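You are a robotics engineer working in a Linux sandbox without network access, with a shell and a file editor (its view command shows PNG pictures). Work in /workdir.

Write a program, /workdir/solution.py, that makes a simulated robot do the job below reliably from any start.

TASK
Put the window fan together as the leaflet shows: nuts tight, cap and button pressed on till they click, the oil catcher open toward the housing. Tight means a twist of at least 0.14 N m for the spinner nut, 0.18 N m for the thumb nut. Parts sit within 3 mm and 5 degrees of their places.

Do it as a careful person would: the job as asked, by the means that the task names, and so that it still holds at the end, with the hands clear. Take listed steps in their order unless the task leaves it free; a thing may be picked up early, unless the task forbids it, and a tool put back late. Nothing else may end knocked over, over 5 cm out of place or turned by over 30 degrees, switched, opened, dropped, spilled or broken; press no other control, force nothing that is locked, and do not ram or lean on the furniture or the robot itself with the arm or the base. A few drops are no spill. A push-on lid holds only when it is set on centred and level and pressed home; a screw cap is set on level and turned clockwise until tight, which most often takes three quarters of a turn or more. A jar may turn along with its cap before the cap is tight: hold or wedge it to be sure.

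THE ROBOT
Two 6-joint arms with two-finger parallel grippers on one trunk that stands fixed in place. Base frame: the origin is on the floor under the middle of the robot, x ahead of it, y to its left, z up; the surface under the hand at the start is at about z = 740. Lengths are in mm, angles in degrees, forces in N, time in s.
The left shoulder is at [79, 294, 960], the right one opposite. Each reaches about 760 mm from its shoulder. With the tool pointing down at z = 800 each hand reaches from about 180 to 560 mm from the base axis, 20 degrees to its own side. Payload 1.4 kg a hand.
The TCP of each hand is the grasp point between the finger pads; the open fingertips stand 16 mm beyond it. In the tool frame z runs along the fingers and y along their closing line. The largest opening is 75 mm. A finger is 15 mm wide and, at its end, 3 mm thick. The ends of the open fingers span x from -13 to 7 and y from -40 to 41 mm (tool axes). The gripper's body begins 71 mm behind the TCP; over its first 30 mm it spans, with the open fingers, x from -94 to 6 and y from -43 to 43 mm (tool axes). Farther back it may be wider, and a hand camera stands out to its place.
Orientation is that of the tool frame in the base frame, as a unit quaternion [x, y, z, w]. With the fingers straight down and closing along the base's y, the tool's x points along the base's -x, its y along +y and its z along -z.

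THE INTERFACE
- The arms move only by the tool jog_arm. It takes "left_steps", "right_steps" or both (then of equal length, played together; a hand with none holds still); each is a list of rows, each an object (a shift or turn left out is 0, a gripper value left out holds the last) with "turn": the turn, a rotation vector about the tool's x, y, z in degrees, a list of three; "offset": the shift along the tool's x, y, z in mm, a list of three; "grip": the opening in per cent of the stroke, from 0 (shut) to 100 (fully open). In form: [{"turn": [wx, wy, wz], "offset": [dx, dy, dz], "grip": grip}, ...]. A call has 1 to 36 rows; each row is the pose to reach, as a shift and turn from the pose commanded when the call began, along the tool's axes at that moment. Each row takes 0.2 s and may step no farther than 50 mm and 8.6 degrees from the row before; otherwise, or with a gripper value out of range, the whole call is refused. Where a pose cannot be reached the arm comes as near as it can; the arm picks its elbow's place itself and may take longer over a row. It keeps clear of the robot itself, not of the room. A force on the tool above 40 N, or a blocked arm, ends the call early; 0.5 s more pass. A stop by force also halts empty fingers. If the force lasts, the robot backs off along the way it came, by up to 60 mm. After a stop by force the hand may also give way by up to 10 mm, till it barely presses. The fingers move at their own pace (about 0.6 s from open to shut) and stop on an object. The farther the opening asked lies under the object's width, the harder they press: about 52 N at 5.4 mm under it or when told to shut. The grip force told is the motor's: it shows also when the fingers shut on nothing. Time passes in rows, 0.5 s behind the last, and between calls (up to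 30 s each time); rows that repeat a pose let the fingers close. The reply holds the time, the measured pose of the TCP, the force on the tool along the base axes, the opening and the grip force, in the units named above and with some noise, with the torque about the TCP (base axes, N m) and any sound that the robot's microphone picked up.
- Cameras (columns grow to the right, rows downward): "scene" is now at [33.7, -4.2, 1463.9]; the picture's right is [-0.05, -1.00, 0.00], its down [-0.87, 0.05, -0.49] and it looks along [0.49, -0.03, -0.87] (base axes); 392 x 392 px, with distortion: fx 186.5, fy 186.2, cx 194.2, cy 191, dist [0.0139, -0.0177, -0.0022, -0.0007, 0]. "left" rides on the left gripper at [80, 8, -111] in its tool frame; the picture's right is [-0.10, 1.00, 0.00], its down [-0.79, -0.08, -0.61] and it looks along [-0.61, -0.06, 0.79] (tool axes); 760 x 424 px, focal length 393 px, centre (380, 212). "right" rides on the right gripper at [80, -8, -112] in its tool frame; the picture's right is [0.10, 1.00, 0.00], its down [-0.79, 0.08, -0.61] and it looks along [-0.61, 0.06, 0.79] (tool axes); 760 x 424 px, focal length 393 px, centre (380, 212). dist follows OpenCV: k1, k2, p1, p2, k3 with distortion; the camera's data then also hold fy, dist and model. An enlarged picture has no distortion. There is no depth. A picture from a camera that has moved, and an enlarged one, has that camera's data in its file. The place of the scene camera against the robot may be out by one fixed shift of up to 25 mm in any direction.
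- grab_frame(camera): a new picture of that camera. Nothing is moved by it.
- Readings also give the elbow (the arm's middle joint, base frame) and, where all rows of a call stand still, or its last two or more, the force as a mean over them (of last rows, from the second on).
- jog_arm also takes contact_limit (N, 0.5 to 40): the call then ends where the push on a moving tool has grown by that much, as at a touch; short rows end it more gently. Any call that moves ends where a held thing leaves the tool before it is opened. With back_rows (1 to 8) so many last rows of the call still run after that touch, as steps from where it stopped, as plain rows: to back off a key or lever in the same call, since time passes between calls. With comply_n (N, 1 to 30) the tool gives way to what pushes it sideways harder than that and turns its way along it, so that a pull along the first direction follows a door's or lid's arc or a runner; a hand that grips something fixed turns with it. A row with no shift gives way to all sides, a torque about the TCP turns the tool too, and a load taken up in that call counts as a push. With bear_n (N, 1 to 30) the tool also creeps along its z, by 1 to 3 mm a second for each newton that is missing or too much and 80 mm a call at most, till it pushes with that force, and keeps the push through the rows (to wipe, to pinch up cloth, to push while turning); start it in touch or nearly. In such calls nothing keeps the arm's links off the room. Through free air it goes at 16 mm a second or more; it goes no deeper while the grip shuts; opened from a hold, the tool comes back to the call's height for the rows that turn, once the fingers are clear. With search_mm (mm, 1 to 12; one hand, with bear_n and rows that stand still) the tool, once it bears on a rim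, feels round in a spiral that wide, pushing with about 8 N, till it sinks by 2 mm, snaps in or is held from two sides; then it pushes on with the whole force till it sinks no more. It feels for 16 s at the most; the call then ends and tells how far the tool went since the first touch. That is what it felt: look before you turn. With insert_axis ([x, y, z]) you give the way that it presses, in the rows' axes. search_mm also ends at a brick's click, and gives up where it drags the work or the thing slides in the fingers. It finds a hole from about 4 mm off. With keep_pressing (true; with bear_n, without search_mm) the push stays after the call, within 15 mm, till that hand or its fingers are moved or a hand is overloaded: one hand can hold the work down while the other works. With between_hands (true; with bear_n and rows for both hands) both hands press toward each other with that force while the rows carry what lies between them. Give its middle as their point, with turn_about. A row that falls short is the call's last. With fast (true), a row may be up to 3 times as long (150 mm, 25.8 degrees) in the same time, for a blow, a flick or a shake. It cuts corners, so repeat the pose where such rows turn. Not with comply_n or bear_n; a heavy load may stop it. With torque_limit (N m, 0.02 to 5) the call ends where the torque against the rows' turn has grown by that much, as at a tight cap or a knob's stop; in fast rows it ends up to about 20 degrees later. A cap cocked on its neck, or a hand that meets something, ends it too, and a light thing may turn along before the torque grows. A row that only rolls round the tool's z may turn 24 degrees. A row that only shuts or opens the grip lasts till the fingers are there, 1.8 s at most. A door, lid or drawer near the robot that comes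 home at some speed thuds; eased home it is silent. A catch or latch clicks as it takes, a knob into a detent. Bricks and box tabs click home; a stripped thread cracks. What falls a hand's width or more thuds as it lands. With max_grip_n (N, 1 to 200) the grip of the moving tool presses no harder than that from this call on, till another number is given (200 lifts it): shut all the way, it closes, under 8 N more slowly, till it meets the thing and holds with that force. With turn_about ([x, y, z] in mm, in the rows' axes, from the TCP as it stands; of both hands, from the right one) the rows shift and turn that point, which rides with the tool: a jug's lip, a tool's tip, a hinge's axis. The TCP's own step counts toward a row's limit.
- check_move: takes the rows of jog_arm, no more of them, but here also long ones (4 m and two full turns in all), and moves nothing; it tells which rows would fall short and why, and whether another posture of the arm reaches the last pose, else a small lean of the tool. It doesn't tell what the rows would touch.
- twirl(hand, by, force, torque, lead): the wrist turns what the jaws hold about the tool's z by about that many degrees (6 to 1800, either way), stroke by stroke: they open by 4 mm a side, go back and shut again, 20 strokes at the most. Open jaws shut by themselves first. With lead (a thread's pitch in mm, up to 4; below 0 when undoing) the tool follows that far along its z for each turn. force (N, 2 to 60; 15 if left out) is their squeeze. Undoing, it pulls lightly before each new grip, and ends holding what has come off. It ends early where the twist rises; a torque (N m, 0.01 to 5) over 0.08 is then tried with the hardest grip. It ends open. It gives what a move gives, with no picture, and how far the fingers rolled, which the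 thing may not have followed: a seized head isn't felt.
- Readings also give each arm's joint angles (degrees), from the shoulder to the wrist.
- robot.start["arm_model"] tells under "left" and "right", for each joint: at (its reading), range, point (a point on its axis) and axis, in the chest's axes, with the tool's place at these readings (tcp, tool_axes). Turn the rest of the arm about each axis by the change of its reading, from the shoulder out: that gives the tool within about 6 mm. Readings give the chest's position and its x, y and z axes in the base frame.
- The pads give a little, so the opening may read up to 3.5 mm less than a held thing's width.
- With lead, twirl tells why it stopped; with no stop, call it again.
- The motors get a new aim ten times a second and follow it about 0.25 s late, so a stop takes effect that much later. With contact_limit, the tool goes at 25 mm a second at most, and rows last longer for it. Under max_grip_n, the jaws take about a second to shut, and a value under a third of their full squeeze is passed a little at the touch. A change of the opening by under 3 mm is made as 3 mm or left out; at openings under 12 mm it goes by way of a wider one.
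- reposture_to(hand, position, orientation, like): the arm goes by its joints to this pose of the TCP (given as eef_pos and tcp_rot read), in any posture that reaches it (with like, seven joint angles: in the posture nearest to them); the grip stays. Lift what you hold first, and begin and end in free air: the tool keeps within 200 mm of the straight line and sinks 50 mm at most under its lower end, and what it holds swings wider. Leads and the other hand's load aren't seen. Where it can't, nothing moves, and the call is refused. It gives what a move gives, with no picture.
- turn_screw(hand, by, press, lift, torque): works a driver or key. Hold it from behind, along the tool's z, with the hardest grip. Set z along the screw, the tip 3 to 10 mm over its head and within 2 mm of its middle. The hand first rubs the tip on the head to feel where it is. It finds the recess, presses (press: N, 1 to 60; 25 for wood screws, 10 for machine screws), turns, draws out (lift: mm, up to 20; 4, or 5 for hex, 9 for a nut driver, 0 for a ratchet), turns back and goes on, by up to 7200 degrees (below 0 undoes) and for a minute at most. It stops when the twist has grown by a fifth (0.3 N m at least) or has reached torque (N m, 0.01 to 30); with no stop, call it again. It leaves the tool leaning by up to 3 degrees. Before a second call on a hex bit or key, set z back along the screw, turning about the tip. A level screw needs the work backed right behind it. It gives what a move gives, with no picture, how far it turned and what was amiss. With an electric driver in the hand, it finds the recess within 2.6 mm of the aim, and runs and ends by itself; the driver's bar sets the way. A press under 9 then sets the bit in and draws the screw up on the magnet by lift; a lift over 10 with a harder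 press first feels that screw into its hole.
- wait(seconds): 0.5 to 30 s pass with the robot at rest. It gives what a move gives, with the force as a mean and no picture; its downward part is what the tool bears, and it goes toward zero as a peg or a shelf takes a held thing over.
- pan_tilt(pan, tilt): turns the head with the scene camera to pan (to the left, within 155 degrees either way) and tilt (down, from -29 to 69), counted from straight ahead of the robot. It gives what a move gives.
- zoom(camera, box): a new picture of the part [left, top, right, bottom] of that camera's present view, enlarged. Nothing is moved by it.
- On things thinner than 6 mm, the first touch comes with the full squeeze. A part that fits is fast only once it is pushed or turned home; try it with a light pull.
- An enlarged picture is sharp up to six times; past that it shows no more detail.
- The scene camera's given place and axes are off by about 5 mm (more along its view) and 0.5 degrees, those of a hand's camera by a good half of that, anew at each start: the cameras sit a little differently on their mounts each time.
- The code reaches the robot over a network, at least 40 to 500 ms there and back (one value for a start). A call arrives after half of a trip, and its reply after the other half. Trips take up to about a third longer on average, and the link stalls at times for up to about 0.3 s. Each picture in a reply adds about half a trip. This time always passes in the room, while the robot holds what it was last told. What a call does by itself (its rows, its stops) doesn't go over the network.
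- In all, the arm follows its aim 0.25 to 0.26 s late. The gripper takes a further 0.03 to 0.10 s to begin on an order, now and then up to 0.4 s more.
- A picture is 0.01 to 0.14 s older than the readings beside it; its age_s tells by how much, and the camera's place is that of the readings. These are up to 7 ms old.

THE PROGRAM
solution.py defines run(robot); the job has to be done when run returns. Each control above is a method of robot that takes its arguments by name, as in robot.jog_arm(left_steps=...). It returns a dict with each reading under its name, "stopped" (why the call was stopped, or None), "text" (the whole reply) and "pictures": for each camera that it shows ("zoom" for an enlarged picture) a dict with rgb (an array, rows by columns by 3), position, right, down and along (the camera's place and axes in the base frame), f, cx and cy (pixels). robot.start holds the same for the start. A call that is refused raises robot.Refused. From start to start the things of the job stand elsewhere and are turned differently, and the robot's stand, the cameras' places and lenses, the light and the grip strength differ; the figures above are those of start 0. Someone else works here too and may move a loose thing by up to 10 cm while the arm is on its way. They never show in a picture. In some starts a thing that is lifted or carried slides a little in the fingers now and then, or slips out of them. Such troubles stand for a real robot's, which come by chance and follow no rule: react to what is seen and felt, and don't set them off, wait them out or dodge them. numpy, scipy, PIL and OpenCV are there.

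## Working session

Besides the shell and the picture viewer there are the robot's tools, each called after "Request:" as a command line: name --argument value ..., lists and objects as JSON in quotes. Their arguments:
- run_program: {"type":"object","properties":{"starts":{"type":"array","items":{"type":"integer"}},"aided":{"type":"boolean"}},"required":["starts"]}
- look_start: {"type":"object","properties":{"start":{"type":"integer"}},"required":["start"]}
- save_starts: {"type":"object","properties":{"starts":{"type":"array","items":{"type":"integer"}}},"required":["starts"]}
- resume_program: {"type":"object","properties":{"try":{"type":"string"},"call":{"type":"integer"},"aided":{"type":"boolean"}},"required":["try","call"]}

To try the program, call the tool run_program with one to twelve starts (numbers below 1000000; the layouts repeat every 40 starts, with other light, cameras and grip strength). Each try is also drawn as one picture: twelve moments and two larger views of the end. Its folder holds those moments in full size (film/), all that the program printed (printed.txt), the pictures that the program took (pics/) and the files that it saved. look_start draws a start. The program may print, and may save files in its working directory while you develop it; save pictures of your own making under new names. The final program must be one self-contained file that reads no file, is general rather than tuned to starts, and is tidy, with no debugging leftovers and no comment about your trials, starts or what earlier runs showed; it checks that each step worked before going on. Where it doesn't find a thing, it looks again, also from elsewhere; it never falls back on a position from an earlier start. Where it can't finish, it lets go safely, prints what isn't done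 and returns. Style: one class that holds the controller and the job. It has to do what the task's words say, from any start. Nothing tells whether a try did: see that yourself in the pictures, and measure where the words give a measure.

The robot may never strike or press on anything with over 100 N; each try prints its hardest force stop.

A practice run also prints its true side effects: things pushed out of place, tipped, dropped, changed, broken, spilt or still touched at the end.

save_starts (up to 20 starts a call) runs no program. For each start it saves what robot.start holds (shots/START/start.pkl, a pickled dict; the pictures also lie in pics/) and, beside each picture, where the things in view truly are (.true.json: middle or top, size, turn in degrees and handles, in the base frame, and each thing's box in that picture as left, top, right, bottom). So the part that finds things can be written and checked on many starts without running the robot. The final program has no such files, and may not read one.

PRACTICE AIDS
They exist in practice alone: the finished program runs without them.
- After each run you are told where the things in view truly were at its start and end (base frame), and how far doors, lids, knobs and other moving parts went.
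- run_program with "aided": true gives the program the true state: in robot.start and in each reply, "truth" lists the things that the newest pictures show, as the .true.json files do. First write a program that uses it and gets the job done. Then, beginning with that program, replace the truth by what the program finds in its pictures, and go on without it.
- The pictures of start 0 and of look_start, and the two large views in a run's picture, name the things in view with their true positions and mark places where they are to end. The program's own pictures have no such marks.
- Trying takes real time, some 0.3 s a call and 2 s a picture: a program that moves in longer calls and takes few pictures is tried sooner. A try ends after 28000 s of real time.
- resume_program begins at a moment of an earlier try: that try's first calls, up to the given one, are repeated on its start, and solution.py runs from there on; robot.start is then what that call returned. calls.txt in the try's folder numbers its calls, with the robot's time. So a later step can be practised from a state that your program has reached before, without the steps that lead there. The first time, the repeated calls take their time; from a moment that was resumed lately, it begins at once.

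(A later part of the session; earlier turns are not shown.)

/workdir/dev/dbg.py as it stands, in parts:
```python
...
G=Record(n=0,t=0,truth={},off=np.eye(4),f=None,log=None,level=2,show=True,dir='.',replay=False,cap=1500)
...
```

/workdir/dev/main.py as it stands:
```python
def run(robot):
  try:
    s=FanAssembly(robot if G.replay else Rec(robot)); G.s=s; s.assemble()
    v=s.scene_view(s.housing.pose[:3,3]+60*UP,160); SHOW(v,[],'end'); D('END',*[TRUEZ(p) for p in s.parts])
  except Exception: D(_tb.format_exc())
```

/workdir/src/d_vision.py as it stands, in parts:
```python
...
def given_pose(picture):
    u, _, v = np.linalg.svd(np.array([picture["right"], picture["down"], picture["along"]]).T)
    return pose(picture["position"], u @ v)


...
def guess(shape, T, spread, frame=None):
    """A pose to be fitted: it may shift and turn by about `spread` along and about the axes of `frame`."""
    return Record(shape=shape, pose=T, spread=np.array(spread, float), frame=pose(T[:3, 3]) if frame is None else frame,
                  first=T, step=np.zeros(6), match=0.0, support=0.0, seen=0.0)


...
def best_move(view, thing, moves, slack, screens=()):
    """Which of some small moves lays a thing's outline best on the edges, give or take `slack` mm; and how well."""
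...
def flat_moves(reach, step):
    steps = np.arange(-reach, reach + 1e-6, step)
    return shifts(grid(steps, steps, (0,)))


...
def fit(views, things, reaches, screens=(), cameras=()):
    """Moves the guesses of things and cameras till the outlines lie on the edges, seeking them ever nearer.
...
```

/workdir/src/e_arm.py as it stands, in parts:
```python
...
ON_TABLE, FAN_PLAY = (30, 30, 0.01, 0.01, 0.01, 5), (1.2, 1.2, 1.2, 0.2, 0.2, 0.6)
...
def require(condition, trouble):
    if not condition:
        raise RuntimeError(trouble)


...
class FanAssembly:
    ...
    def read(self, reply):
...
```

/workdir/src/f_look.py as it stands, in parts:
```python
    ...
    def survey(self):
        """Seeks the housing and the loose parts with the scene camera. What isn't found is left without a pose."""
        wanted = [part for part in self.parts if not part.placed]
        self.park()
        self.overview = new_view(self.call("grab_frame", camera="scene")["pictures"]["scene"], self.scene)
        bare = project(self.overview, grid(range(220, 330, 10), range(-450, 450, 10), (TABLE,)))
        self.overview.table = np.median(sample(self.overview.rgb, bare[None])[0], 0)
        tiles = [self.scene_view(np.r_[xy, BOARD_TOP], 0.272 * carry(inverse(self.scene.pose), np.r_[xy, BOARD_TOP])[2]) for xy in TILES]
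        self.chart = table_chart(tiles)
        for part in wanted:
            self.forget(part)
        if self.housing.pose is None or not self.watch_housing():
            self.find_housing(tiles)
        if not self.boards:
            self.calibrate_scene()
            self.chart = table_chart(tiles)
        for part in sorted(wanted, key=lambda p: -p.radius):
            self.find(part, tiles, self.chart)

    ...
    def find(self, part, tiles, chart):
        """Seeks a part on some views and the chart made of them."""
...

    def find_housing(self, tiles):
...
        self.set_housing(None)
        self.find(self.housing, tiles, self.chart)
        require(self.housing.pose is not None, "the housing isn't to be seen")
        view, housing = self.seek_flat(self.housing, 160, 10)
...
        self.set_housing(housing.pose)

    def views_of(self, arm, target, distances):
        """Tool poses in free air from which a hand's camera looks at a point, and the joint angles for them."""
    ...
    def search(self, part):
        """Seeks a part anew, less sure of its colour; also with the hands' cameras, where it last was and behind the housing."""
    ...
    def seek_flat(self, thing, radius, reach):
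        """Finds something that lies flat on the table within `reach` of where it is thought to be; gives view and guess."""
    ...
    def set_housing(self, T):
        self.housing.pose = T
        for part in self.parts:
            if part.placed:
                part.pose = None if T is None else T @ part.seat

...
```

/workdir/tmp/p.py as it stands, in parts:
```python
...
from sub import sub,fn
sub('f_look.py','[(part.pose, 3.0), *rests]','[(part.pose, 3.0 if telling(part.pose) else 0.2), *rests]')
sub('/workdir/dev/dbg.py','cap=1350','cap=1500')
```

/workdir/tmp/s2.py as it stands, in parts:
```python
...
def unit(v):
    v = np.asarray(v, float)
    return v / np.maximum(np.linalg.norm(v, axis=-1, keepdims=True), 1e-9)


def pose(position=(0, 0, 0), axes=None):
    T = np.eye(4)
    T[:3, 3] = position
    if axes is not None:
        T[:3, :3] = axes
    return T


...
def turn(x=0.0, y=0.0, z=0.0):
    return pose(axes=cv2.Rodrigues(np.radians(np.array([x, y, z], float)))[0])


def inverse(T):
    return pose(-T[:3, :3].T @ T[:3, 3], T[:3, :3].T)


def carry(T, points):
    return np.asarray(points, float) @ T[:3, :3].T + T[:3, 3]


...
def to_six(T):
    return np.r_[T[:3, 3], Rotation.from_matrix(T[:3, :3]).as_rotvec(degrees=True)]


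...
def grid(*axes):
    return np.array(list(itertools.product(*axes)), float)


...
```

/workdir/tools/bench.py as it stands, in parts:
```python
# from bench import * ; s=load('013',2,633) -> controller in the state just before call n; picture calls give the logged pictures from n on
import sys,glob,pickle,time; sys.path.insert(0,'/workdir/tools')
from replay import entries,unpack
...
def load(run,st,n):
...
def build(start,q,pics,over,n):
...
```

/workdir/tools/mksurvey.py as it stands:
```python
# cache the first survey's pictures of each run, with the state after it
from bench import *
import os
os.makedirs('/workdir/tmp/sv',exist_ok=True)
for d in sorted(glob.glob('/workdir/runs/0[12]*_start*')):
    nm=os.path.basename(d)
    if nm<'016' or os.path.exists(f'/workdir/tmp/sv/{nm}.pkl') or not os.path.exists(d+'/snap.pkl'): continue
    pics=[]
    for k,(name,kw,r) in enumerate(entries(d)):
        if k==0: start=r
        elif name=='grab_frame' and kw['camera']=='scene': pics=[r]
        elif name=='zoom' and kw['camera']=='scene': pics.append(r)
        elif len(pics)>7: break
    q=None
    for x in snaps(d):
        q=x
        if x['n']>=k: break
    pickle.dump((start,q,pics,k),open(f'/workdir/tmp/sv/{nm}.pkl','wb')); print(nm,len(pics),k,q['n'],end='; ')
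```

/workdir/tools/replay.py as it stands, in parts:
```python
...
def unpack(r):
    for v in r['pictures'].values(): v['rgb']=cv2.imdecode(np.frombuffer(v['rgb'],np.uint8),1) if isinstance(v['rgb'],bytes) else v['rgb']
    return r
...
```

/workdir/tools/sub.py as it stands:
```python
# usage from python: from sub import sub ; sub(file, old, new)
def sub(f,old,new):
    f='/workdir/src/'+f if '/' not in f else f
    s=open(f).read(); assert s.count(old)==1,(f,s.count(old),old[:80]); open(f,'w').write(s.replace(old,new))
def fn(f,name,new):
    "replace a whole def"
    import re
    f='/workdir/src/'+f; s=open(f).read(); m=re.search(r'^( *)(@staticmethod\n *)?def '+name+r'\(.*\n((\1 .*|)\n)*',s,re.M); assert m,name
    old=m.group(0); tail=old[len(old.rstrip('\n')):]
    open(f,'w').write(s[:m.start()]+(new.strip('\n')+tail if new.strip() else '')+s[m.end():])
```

View /workdir/tmp/m.png

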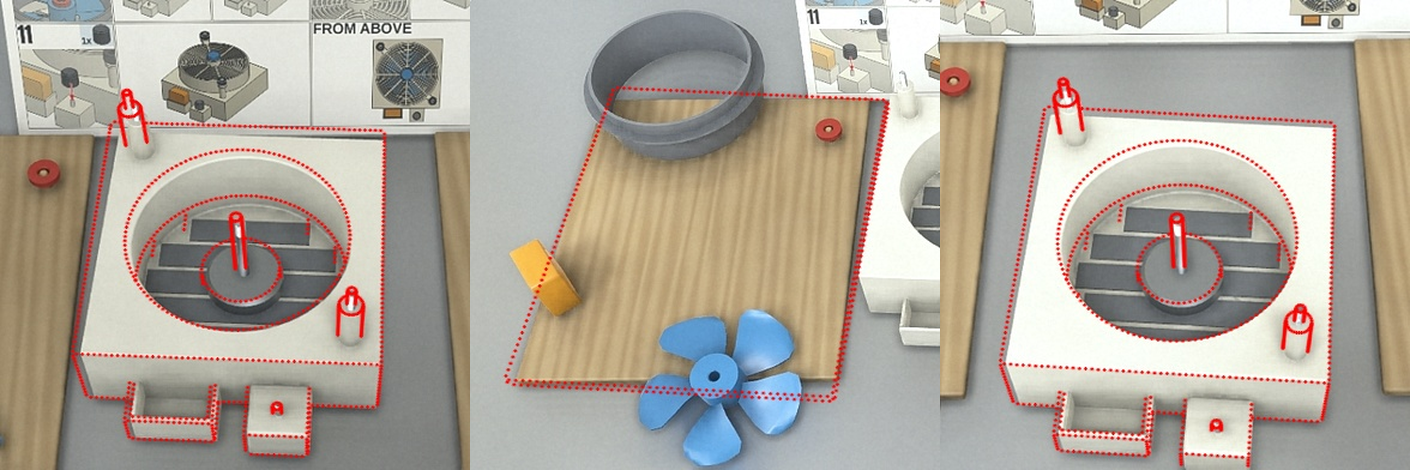

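```bash
cd /workdir && python3 - <<'E'
import sys,re; sys.path.insert(0,'/workdir/tools')
from sub import sub, fn
fn('f_look.py','find_housing','''
    def find_housing(self, tiles):
        """Finds the housing and which way round it stands; at first also how far off the scene camera truly is."""
        self.set_housing(None)
        self.find(self.housing, tiles, self.chart)
        require(self.housing.pose is not None, "the housing isn't to be seen")
        view, housing = self.seek_flat(self.housing, 160, 10)
        sight, options = unit(carry(housing.pose, self.housing.middle) - self.scene.pose[:3, 3]), []
        for yaw, nearer in grid(range(0, 360, 90), (0,) if self.boards else range(-45, 46, 15)):
            option = Record(shape=housing.shape, pose=housing.pose @ turn(z=yaw))
            view.camera = guess(None, pose(nearer * sight) @ self.scene.pose, self.scene.spread)
            option = guess(housing.shape, best_move(view, option, flat_moves(12, 2), 2)[0] @ option.pose, ON_TABLE)
            fit([view], [option], (6, 4, 3, 2), cameras=[] if self.boards else [view.camera])
            options.append((option, view.camera))
        housing, camera = max(options, key=lambda pair: pair[0].support)
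        vars(self.scene).update(vars(camera))
        self.set_housing(housing.pose)
''')
E
cd tools; python3 mksurvey.py >/dev/null; cat > t_scene.py <<'E'
import bench
from bench import *
import io,os,re
G.show=False
fs=sorted(glob.glob('/workdir/tmp/sv/*.pkl'))[int(sys.argv[1])::2]
for f in fs:
    nm=os.path.basename(f)[:-4]; start,q,pics,k=pickle.load(open(f,'rb')); G.f=io.StringIO()
    s=build(unpack(start),q,[unpack(p) for p in pics],pics[0],k); G.truth={}
    s.boards=[]; s.fixtures=s.fixtures[:1]; s.housing.pose=None; s.park=lambda *a:0
    for p in s.parts: p.pose=None
    s.scene=guess(None,given_pose(unpack(pics[0])['pictures']['scene']),(0.01,0.01,15,0.6,0.6,0.01)); T0=s.scene.pose
    parts=s.parts; s.parts=[]; t0=time.time(); s.survey()
    new=re.search(r'scene (\[.*?\]) \[.*?\] (\S+)',G.f.getvalue()); old=re.search(r' scene (\[.*?\]) \[.*?\] (\S+)',open(f'/workdir/runs/{nm}/dbg.txt').read())
    a,b=to_six(inverse(T0)@s.scene.pose),to_six(inverse(T0)@q['scene'])
    if abs(a[2]-b[2])>2 or float(new[2])<0.8 or min(map(float,new[1][1:-1].split()))<0.65: print('\n',nm,'new',new[1],new[2],a.round(1),'old',old[1],old[2],b[2:5].round(1),f'{time.time()-t0:.0f}s')
    else: print(f'{a[2]:.0f}',end=' ')
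E
(python3 t_scene.py 0 > ../tmp/a.txt 2>&1 &); python3 t_scene.py 1; sleep 15; cat ../tmp/a.txt
```

```text
 016_start1 new [0.85 0.85] 0.91 [ -3.3   9.6 -20.2  -0.5   0.2  -0.1] old [0.86 0.85] 0.90 [-9.9 -0.4  0.3] 4s

 016_start15 new [0.75 0.7 ] 0.87 [ -3.5   7.  -26.7  -0.7  -0.3   0.1] old [0.75 0.75] 0.86 [-15.2  -0.4  -0.1] 4s

 016_start5 new [0.82 0.85] 0.86 [ -2.1   1.9 -15.7  -0.8   0.3  -0.2] old [0.82 0.85] 0.86 [-10.9  -0.8   0.3] 4s
-15 
 017_start15 new [0.68 0.7 ] 0.86 [ -3.5   9.6 -22.1  -0.1  -0.3   0.2] old [0.7 0.84] 0.86 [-13.1  -0.2  -0.1] 4s

 017_start19 new [0.83 0.69] 0.85 [  2.   12.7 -19.4  -0.1   0.1  -0.1] old [0.83 0.69] 0.85 [-8.9 -0.1  0.1] 4s

 017_start4 new [0.8 0.83] 0.90 [  0.4  15.5 -29.8  -0.5  -0.    0. ] old [0.8 0.83] 0.90 [-15.4  -0.5  -0. ] 4s

 017_start7 new [0.75 0.83] 0.89 [ -2.9   9.  -20.2   0.2   0.2  -0.1] old [0.75 0.83] 0.89 [-11.1   0.2   0.2] 4s

 018_start12 new [0.71 0.82] 0.88 [ -3.   10.  -19.3   0.    0.1  -0.1] old [0.72 0.82] 0.87 [-9.7  0.1  0.1] 4s

 018_start15 new [0.65 0.77] 0.85 [ -5.2  19.  -25.2  -0.1   0.1  -0.1] old [0.73 0.73] 0.86 [-15.1  -0.4  -0.1] 4s
-9 -19 
 018_start47 new [0.79 0.81] 0.90 [ -3.4  12.  -32.5  -0.5  -0.5   0.3] old [0.76 0.82] 0.90 [-16.3  -0.4  -0.3] 4s

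 018_start50 new [0.9 0.75] 0.88 [ -2.6   1.  -15.5  -0.4   0.4  -0.2] old [0.9 0.75] 0.88 [-11.2  -0.4   0.5] 6s

 019_start20 new [0.93 0.82] 0.91 [  0.    0.1 -18.5   0.    0.3  -0.2] old [0.94 0.86] 0.91 [-13.7   0.    0.3] 5s

 019_start22 new [0.84 0.73] 0.85 [ -6.5   8.7 -37.1   0.3  -0.3   0.2] old [0.74 0.65] 0.85 [-22.1   0.1   0. ] 5s

 019_start24 new [0.7 0.85] 0.87 [ -2.6  13.6 -34.8  -1.    0.1  -0. ] old [0.69 0.85] 0.87 [-18.7  -0.9   0.2] 5s
-23 
 019_start28 new [0.81 0.83] 0.88 [ -3.4   5.2 -28.7   0.2  -0.3   0.2] old [0.85 0.86] 0.88 [-22.   -0.2  -0.2] 5s

 020_start55 new [0.73 0.87] 0.88 [ -1.6  -2.7 -24.4  -1.    0.5  -0.3] old [0.69 0.72] 0.88 [-17.8  -0.8   0.3] 5s

 020_start61 new [0.75 0.8 ] 0.87 [ -4.8   8.3 -21.9  -0.1   0.1  -0. ] old [0.75 0.81] 0.86 [-12.3  -0.1   0.1] 5s
-11 
 021_start40 new [0.77 0.77] 0.91 [ -1.5  12.4 -35.5  -0.4  -0.1   0.1] old [0.84 0.78] 0.92 [-19.8  -0.4   0. ] 5s

 021_start44 new [0.77 0.88] 0.91 [ -0.6  12.3 -36.5  -0.6  -0.1   0. ] old [0.78 0.88] 0.90 [-21.8  -0.5  -0.1] 5s

 021_start46 new [0.84 0.75] 0.89 [  0.8  20.3 -21.6  -0.4   0.6  -0.3] old [0.84 0.84] 0.89 [-7.3 -0.4  0.6] 5s

 021_start51 new [0.85 0.83] 0.86 [ -1.5  -5.4 -28.6  -0.   -0.1   0. ] old [0.64 0.87] 0.86 [-21.7  -0.1   0.2] 5s

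 021_start54 new [0.86 0.81] 0.91 [  0.8  17.1 -27.2  -0.7   0.1  -0.1] old [0.84 0.81] 0.92 [-12.9  -0.6   0.1] 5s

 021_start61 new [0.81 0.8 ] 0.86 [ -7.3  14.4 -29.4  -0.3  -0.1   0. ] old [0.77 0.8 ] 0.86 [-14.8  -0.2  -0. ] 5s

 022_start40 new [0.79 0.74] 0.92 [ -1.5  12.3 -35.6  -0.4  -0.1   0.1] old [0.84 0.74] 0.92 [-19.8  -0.3  -0. ] 5s

 022_start57 new [0.78 0.81] 0.88 [ -0.4  -2.1 -22.5   0.5   0.1  -0. ] old [0.78 0.81] 0.88 [-17.5   0.5   0.1] 5s

 022_start60 new [0.92 0.82] 0.90 [  0.4  17.8 -25.9  -0.2   0.2  -0.1] old [0.92 0.81] 0.90 [-11.5  -0.2   0.2] 5s
-12 
 022_start67 new [0.83 0.82] 0.85 [ -4.2  10.1 -22.   -0.9   0.3  -0.2] old [0.83 0.79] 0.85 [-11.9  -0.9   0.3] 5s

 022_start81 new [0.85 0.83] 0.90 [ -1.8   0.2 -17.6  -0.2  -0.    0. ] old [0.85 0.83] 0.90 [-13.   -0.2  -0. ] 5s

 016_start0 new [0.91 0.84] 0.87 [ -0.6  -2.  -22.3   0.1   0.6  -0.3] old [0.91 0.84] 0.87 [-17.5   0.1   0.6] 4s

 016_start13 new [0.86 0.8 ] 0.89 [ -3.3  10.4 -19.2   0.1  -0.4   0.2] old [0.79 0.84] 0.88 [-15.4  -0.7  -0.3] 4s

 016_start2 new [0.86 0.75] 0.90 [  0.7  -1.1 -20.4   0.    0.3  -0.2] old [0.86 0.77] 0.90 [-14.4   0.1   0.2] 4s

 016_start8 new [0.79 0.84] 0.83 [ -0.4  -0.1 -20.7   0.3   0.3  -0.2] old [0.78 0.84] 0.83 [-15.5   0.3   0.3] 4s

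 017_start11 new [0.89 0.82] 0.86 [ -1.8  -1.1 -21.7  -0.6  -0.2   0.1] old [0.89 0.82] 0.87 [-16.7  -0.6  -0.2] 4s

 017_start17 new [0.83 0.79] 0.89 [ -1.7   4.5 -30.1   0.    0.   -0. ] old [0.78 0.78] 0.88 [-21.3  -0.   -0. ] 4s

 017_start3 new [0.76 0.82] 0.88 [ -1.8   8.  -42.5  -0.1  -0.1   0.1] old [0.78 0.72] 0.88 [-31.7  -0.5  -0.2] 4s

 017_start6 new [0.85 0.82] 0.88 [  0.1  11.3 -17.7  -0.2  -0.2   0.1] old [0.85 0.84] 0.89 [-7.3 -0.2 -0.3] 4s

 017_start9 new [0.86 0.79] 0.89 [ -5.3   7.3 -24.3  -0.3  -0.2   0.1] old [0.86 0.83] 0.88 [-14.1  -0.2  -0.2] 4s

 018_start14 new [0.87 0.8 ] 0.93 [  0.5   6.9 -24.9   0.1   0.3  -0.2] old [0.88 0.79] 0.93 [-15.4   0.1   0.3] 4s

 018_start16 new [0.81 0.86] 0.91 [  0.6  -0.2 -19.3   0.1   0.1  -0.1] old [0.82 0.86] 0.90 [-14.5   0.1   0.1] 4s

 018_start19 new [0.83 0.75] 0.88 [  2.   11.3 -21.8  -0.3   0.3  -0.1] old [0.82 0.75] 0.88 [-11.2  -0.3   0.2] 4s
-12 -9 
 018_start53 new [0.86 0.67] 0.92 [ -4.5  13.4 -32.6  -0.5  -0.6   0.3] old [0.79 0.81] 0.92 [-15.8  -0.3  -0.2] 5s

 019_start21 new [0.75 0.81] 0.85 [ -2.2   4.1 -11.5  -0.1   0.3  -0.1] old [0.82 0.81] 0.85 [-5.9 -0.   0.2] 5s

 019_start23 new [0.93 0.81] 0.91 [  3.6  14.8 -30.3  -0.2   0.2  -0.1] old [0.93 0.8 ] 0.91 [-14.9  -0.1   0.1] 5s

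 019_start25 new [0.8 0.81] 0.89 [ -4.6   4.2 -32.   -0.3   0.3  -0.2] old [0.8 0.82] 0.89 [-22.1  -0.3   0.3] 5s

 019_start27 new [0.83 0.8 ] 0.84 [ -6.2  14.6 -34.1  -0.9   0.3  -0.1] old [0.83 0.78] 0.84 [-19.4  -0.9   0.2] 5s

 019_start29 new [0.86 0.81] 0.88 [  1.1  18.5 -25.6  -0.4   0.2  -0.1] old [0.87 0.81] 0.87 [-11.   -0.3   0.2] 5s

 020_start58 new [0.86 0.82] 0.88 [ -1.1   3.  -13.6  -0.2   0.2  -0.1] old [0.86 0.82] 0.88 [-8.8 -0.2  0.2] 5s

 020_start63 new [0.92 0.84] 0.89 [ -1.1 -12.7  -3.1   0.4   0.1  -0.1] old [0.92 0.84] 0.89 [-7.9  0.4  0.1] 5s
-10 -6 
 021_start45 new [0.85 0.79] 0.84 [ -2.3   0.4 -17.9  -0.4   0.   -0. ] old [0.85 0.8 ] 0.84 [-13.1  -0.4   0. ] 5s

 021_start49 new [0.83 0.77] 0.85 [ -6.    8.4 -21.9   0.   -0.1   0.1] old [0.83 0.76] 0.85 [-12.6   0.   -0.1] 5s

 021_start52 new [0.81 0.76] 0.90 [ -1.4  -2.9 -23.2  -0.   -0.2   0.1] old [0.56 0.85] 0.88 [-18.1  -0.2   0.1] 5s

 021_start56 new [0.82 0.88] 0.88 [  2.1   5.2 -27.7   0.6   0.1  -0. ] old [0.69 0.78] 0.62 [-20.1  -0.8  -0. ] 5s

 021_start63 new [0.89 0.74] 0.89 [ -1.1 -13.   -3.7   0.3   0.1  -0.1] old [0.88 0.77] 0.89 [-7.8  0.4  0.1] 5s

 022_start56 new [0.84 0.87] 0.89 [  2.1   5.2 -27.7   0.7   0.1  -0. ] old [0.53 0.78] 0.65 [-14.3  -0.4   0.7] 5s

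 022_start59 new [0.71 0.78] 0.86 [  0.8   1.3 -18.5  -0.1   0.3  -0.2] old [0.73 0.78] 0.86 [-13.1  -0.1   0.3] 5s

 022_start62 new [0.82 0.77] 0.90 [ -1.7   0.2 -17.1  -0.2  -0.    0. ] old [0.86 0.68] 0.90 [-12.5  -0.2  -0.3] 6s

 022_start65 new [0.82 0.82] 0.86 [  2.4 -11.2   0.3   0.1  -0.1   0. ] old [0.82 0.82] 0.87 [-4.6  0.1 -0.1] 5s

 022_start69 new [0.93 0.79] 0.89 [  1.6  19.7 -23.4  -0.2   0.5  -0.3] old [0.92 0.79] 0.89 [-8.8 -0.2  0.5] 5s

 022_start82 new [0.87 0.82] 0.90 [  1.4  18.1 -24.5  -0.5  -0.1   0.1] old [0.87 0.83] 0.90 [-10.3  -0.5  -0.1] 5s
```

```bash
cd /workdir && ls && wc -l src/*.py && cat tools/build.sh
```

```text
__pycache__
dev
old
pics
runs
shots
solution.py
src
start0
tmp
tools
   183 src/a_geo.py
   157 src/b_shape.py
   192 src/c_things.py
   269 src/d_vision.py
   228 src/e_arm.py
   416 src/f_look.py
   114 src/g_plan.py
   379 src/h_work.py
   103 src/i_job.py
  2041 total
#!/bin/bash
# build.sh final | build.sh dev/xx.py
cd /workdir
if [ "$1" = final ]; then cat src/*.py | grep -v '#D$' > solution.py; else cat src/*.py dev/dbg.py ${1:-dev/main.py} > solution.py; fi
python -m py_compile solution.py && wc -l solution.py
```

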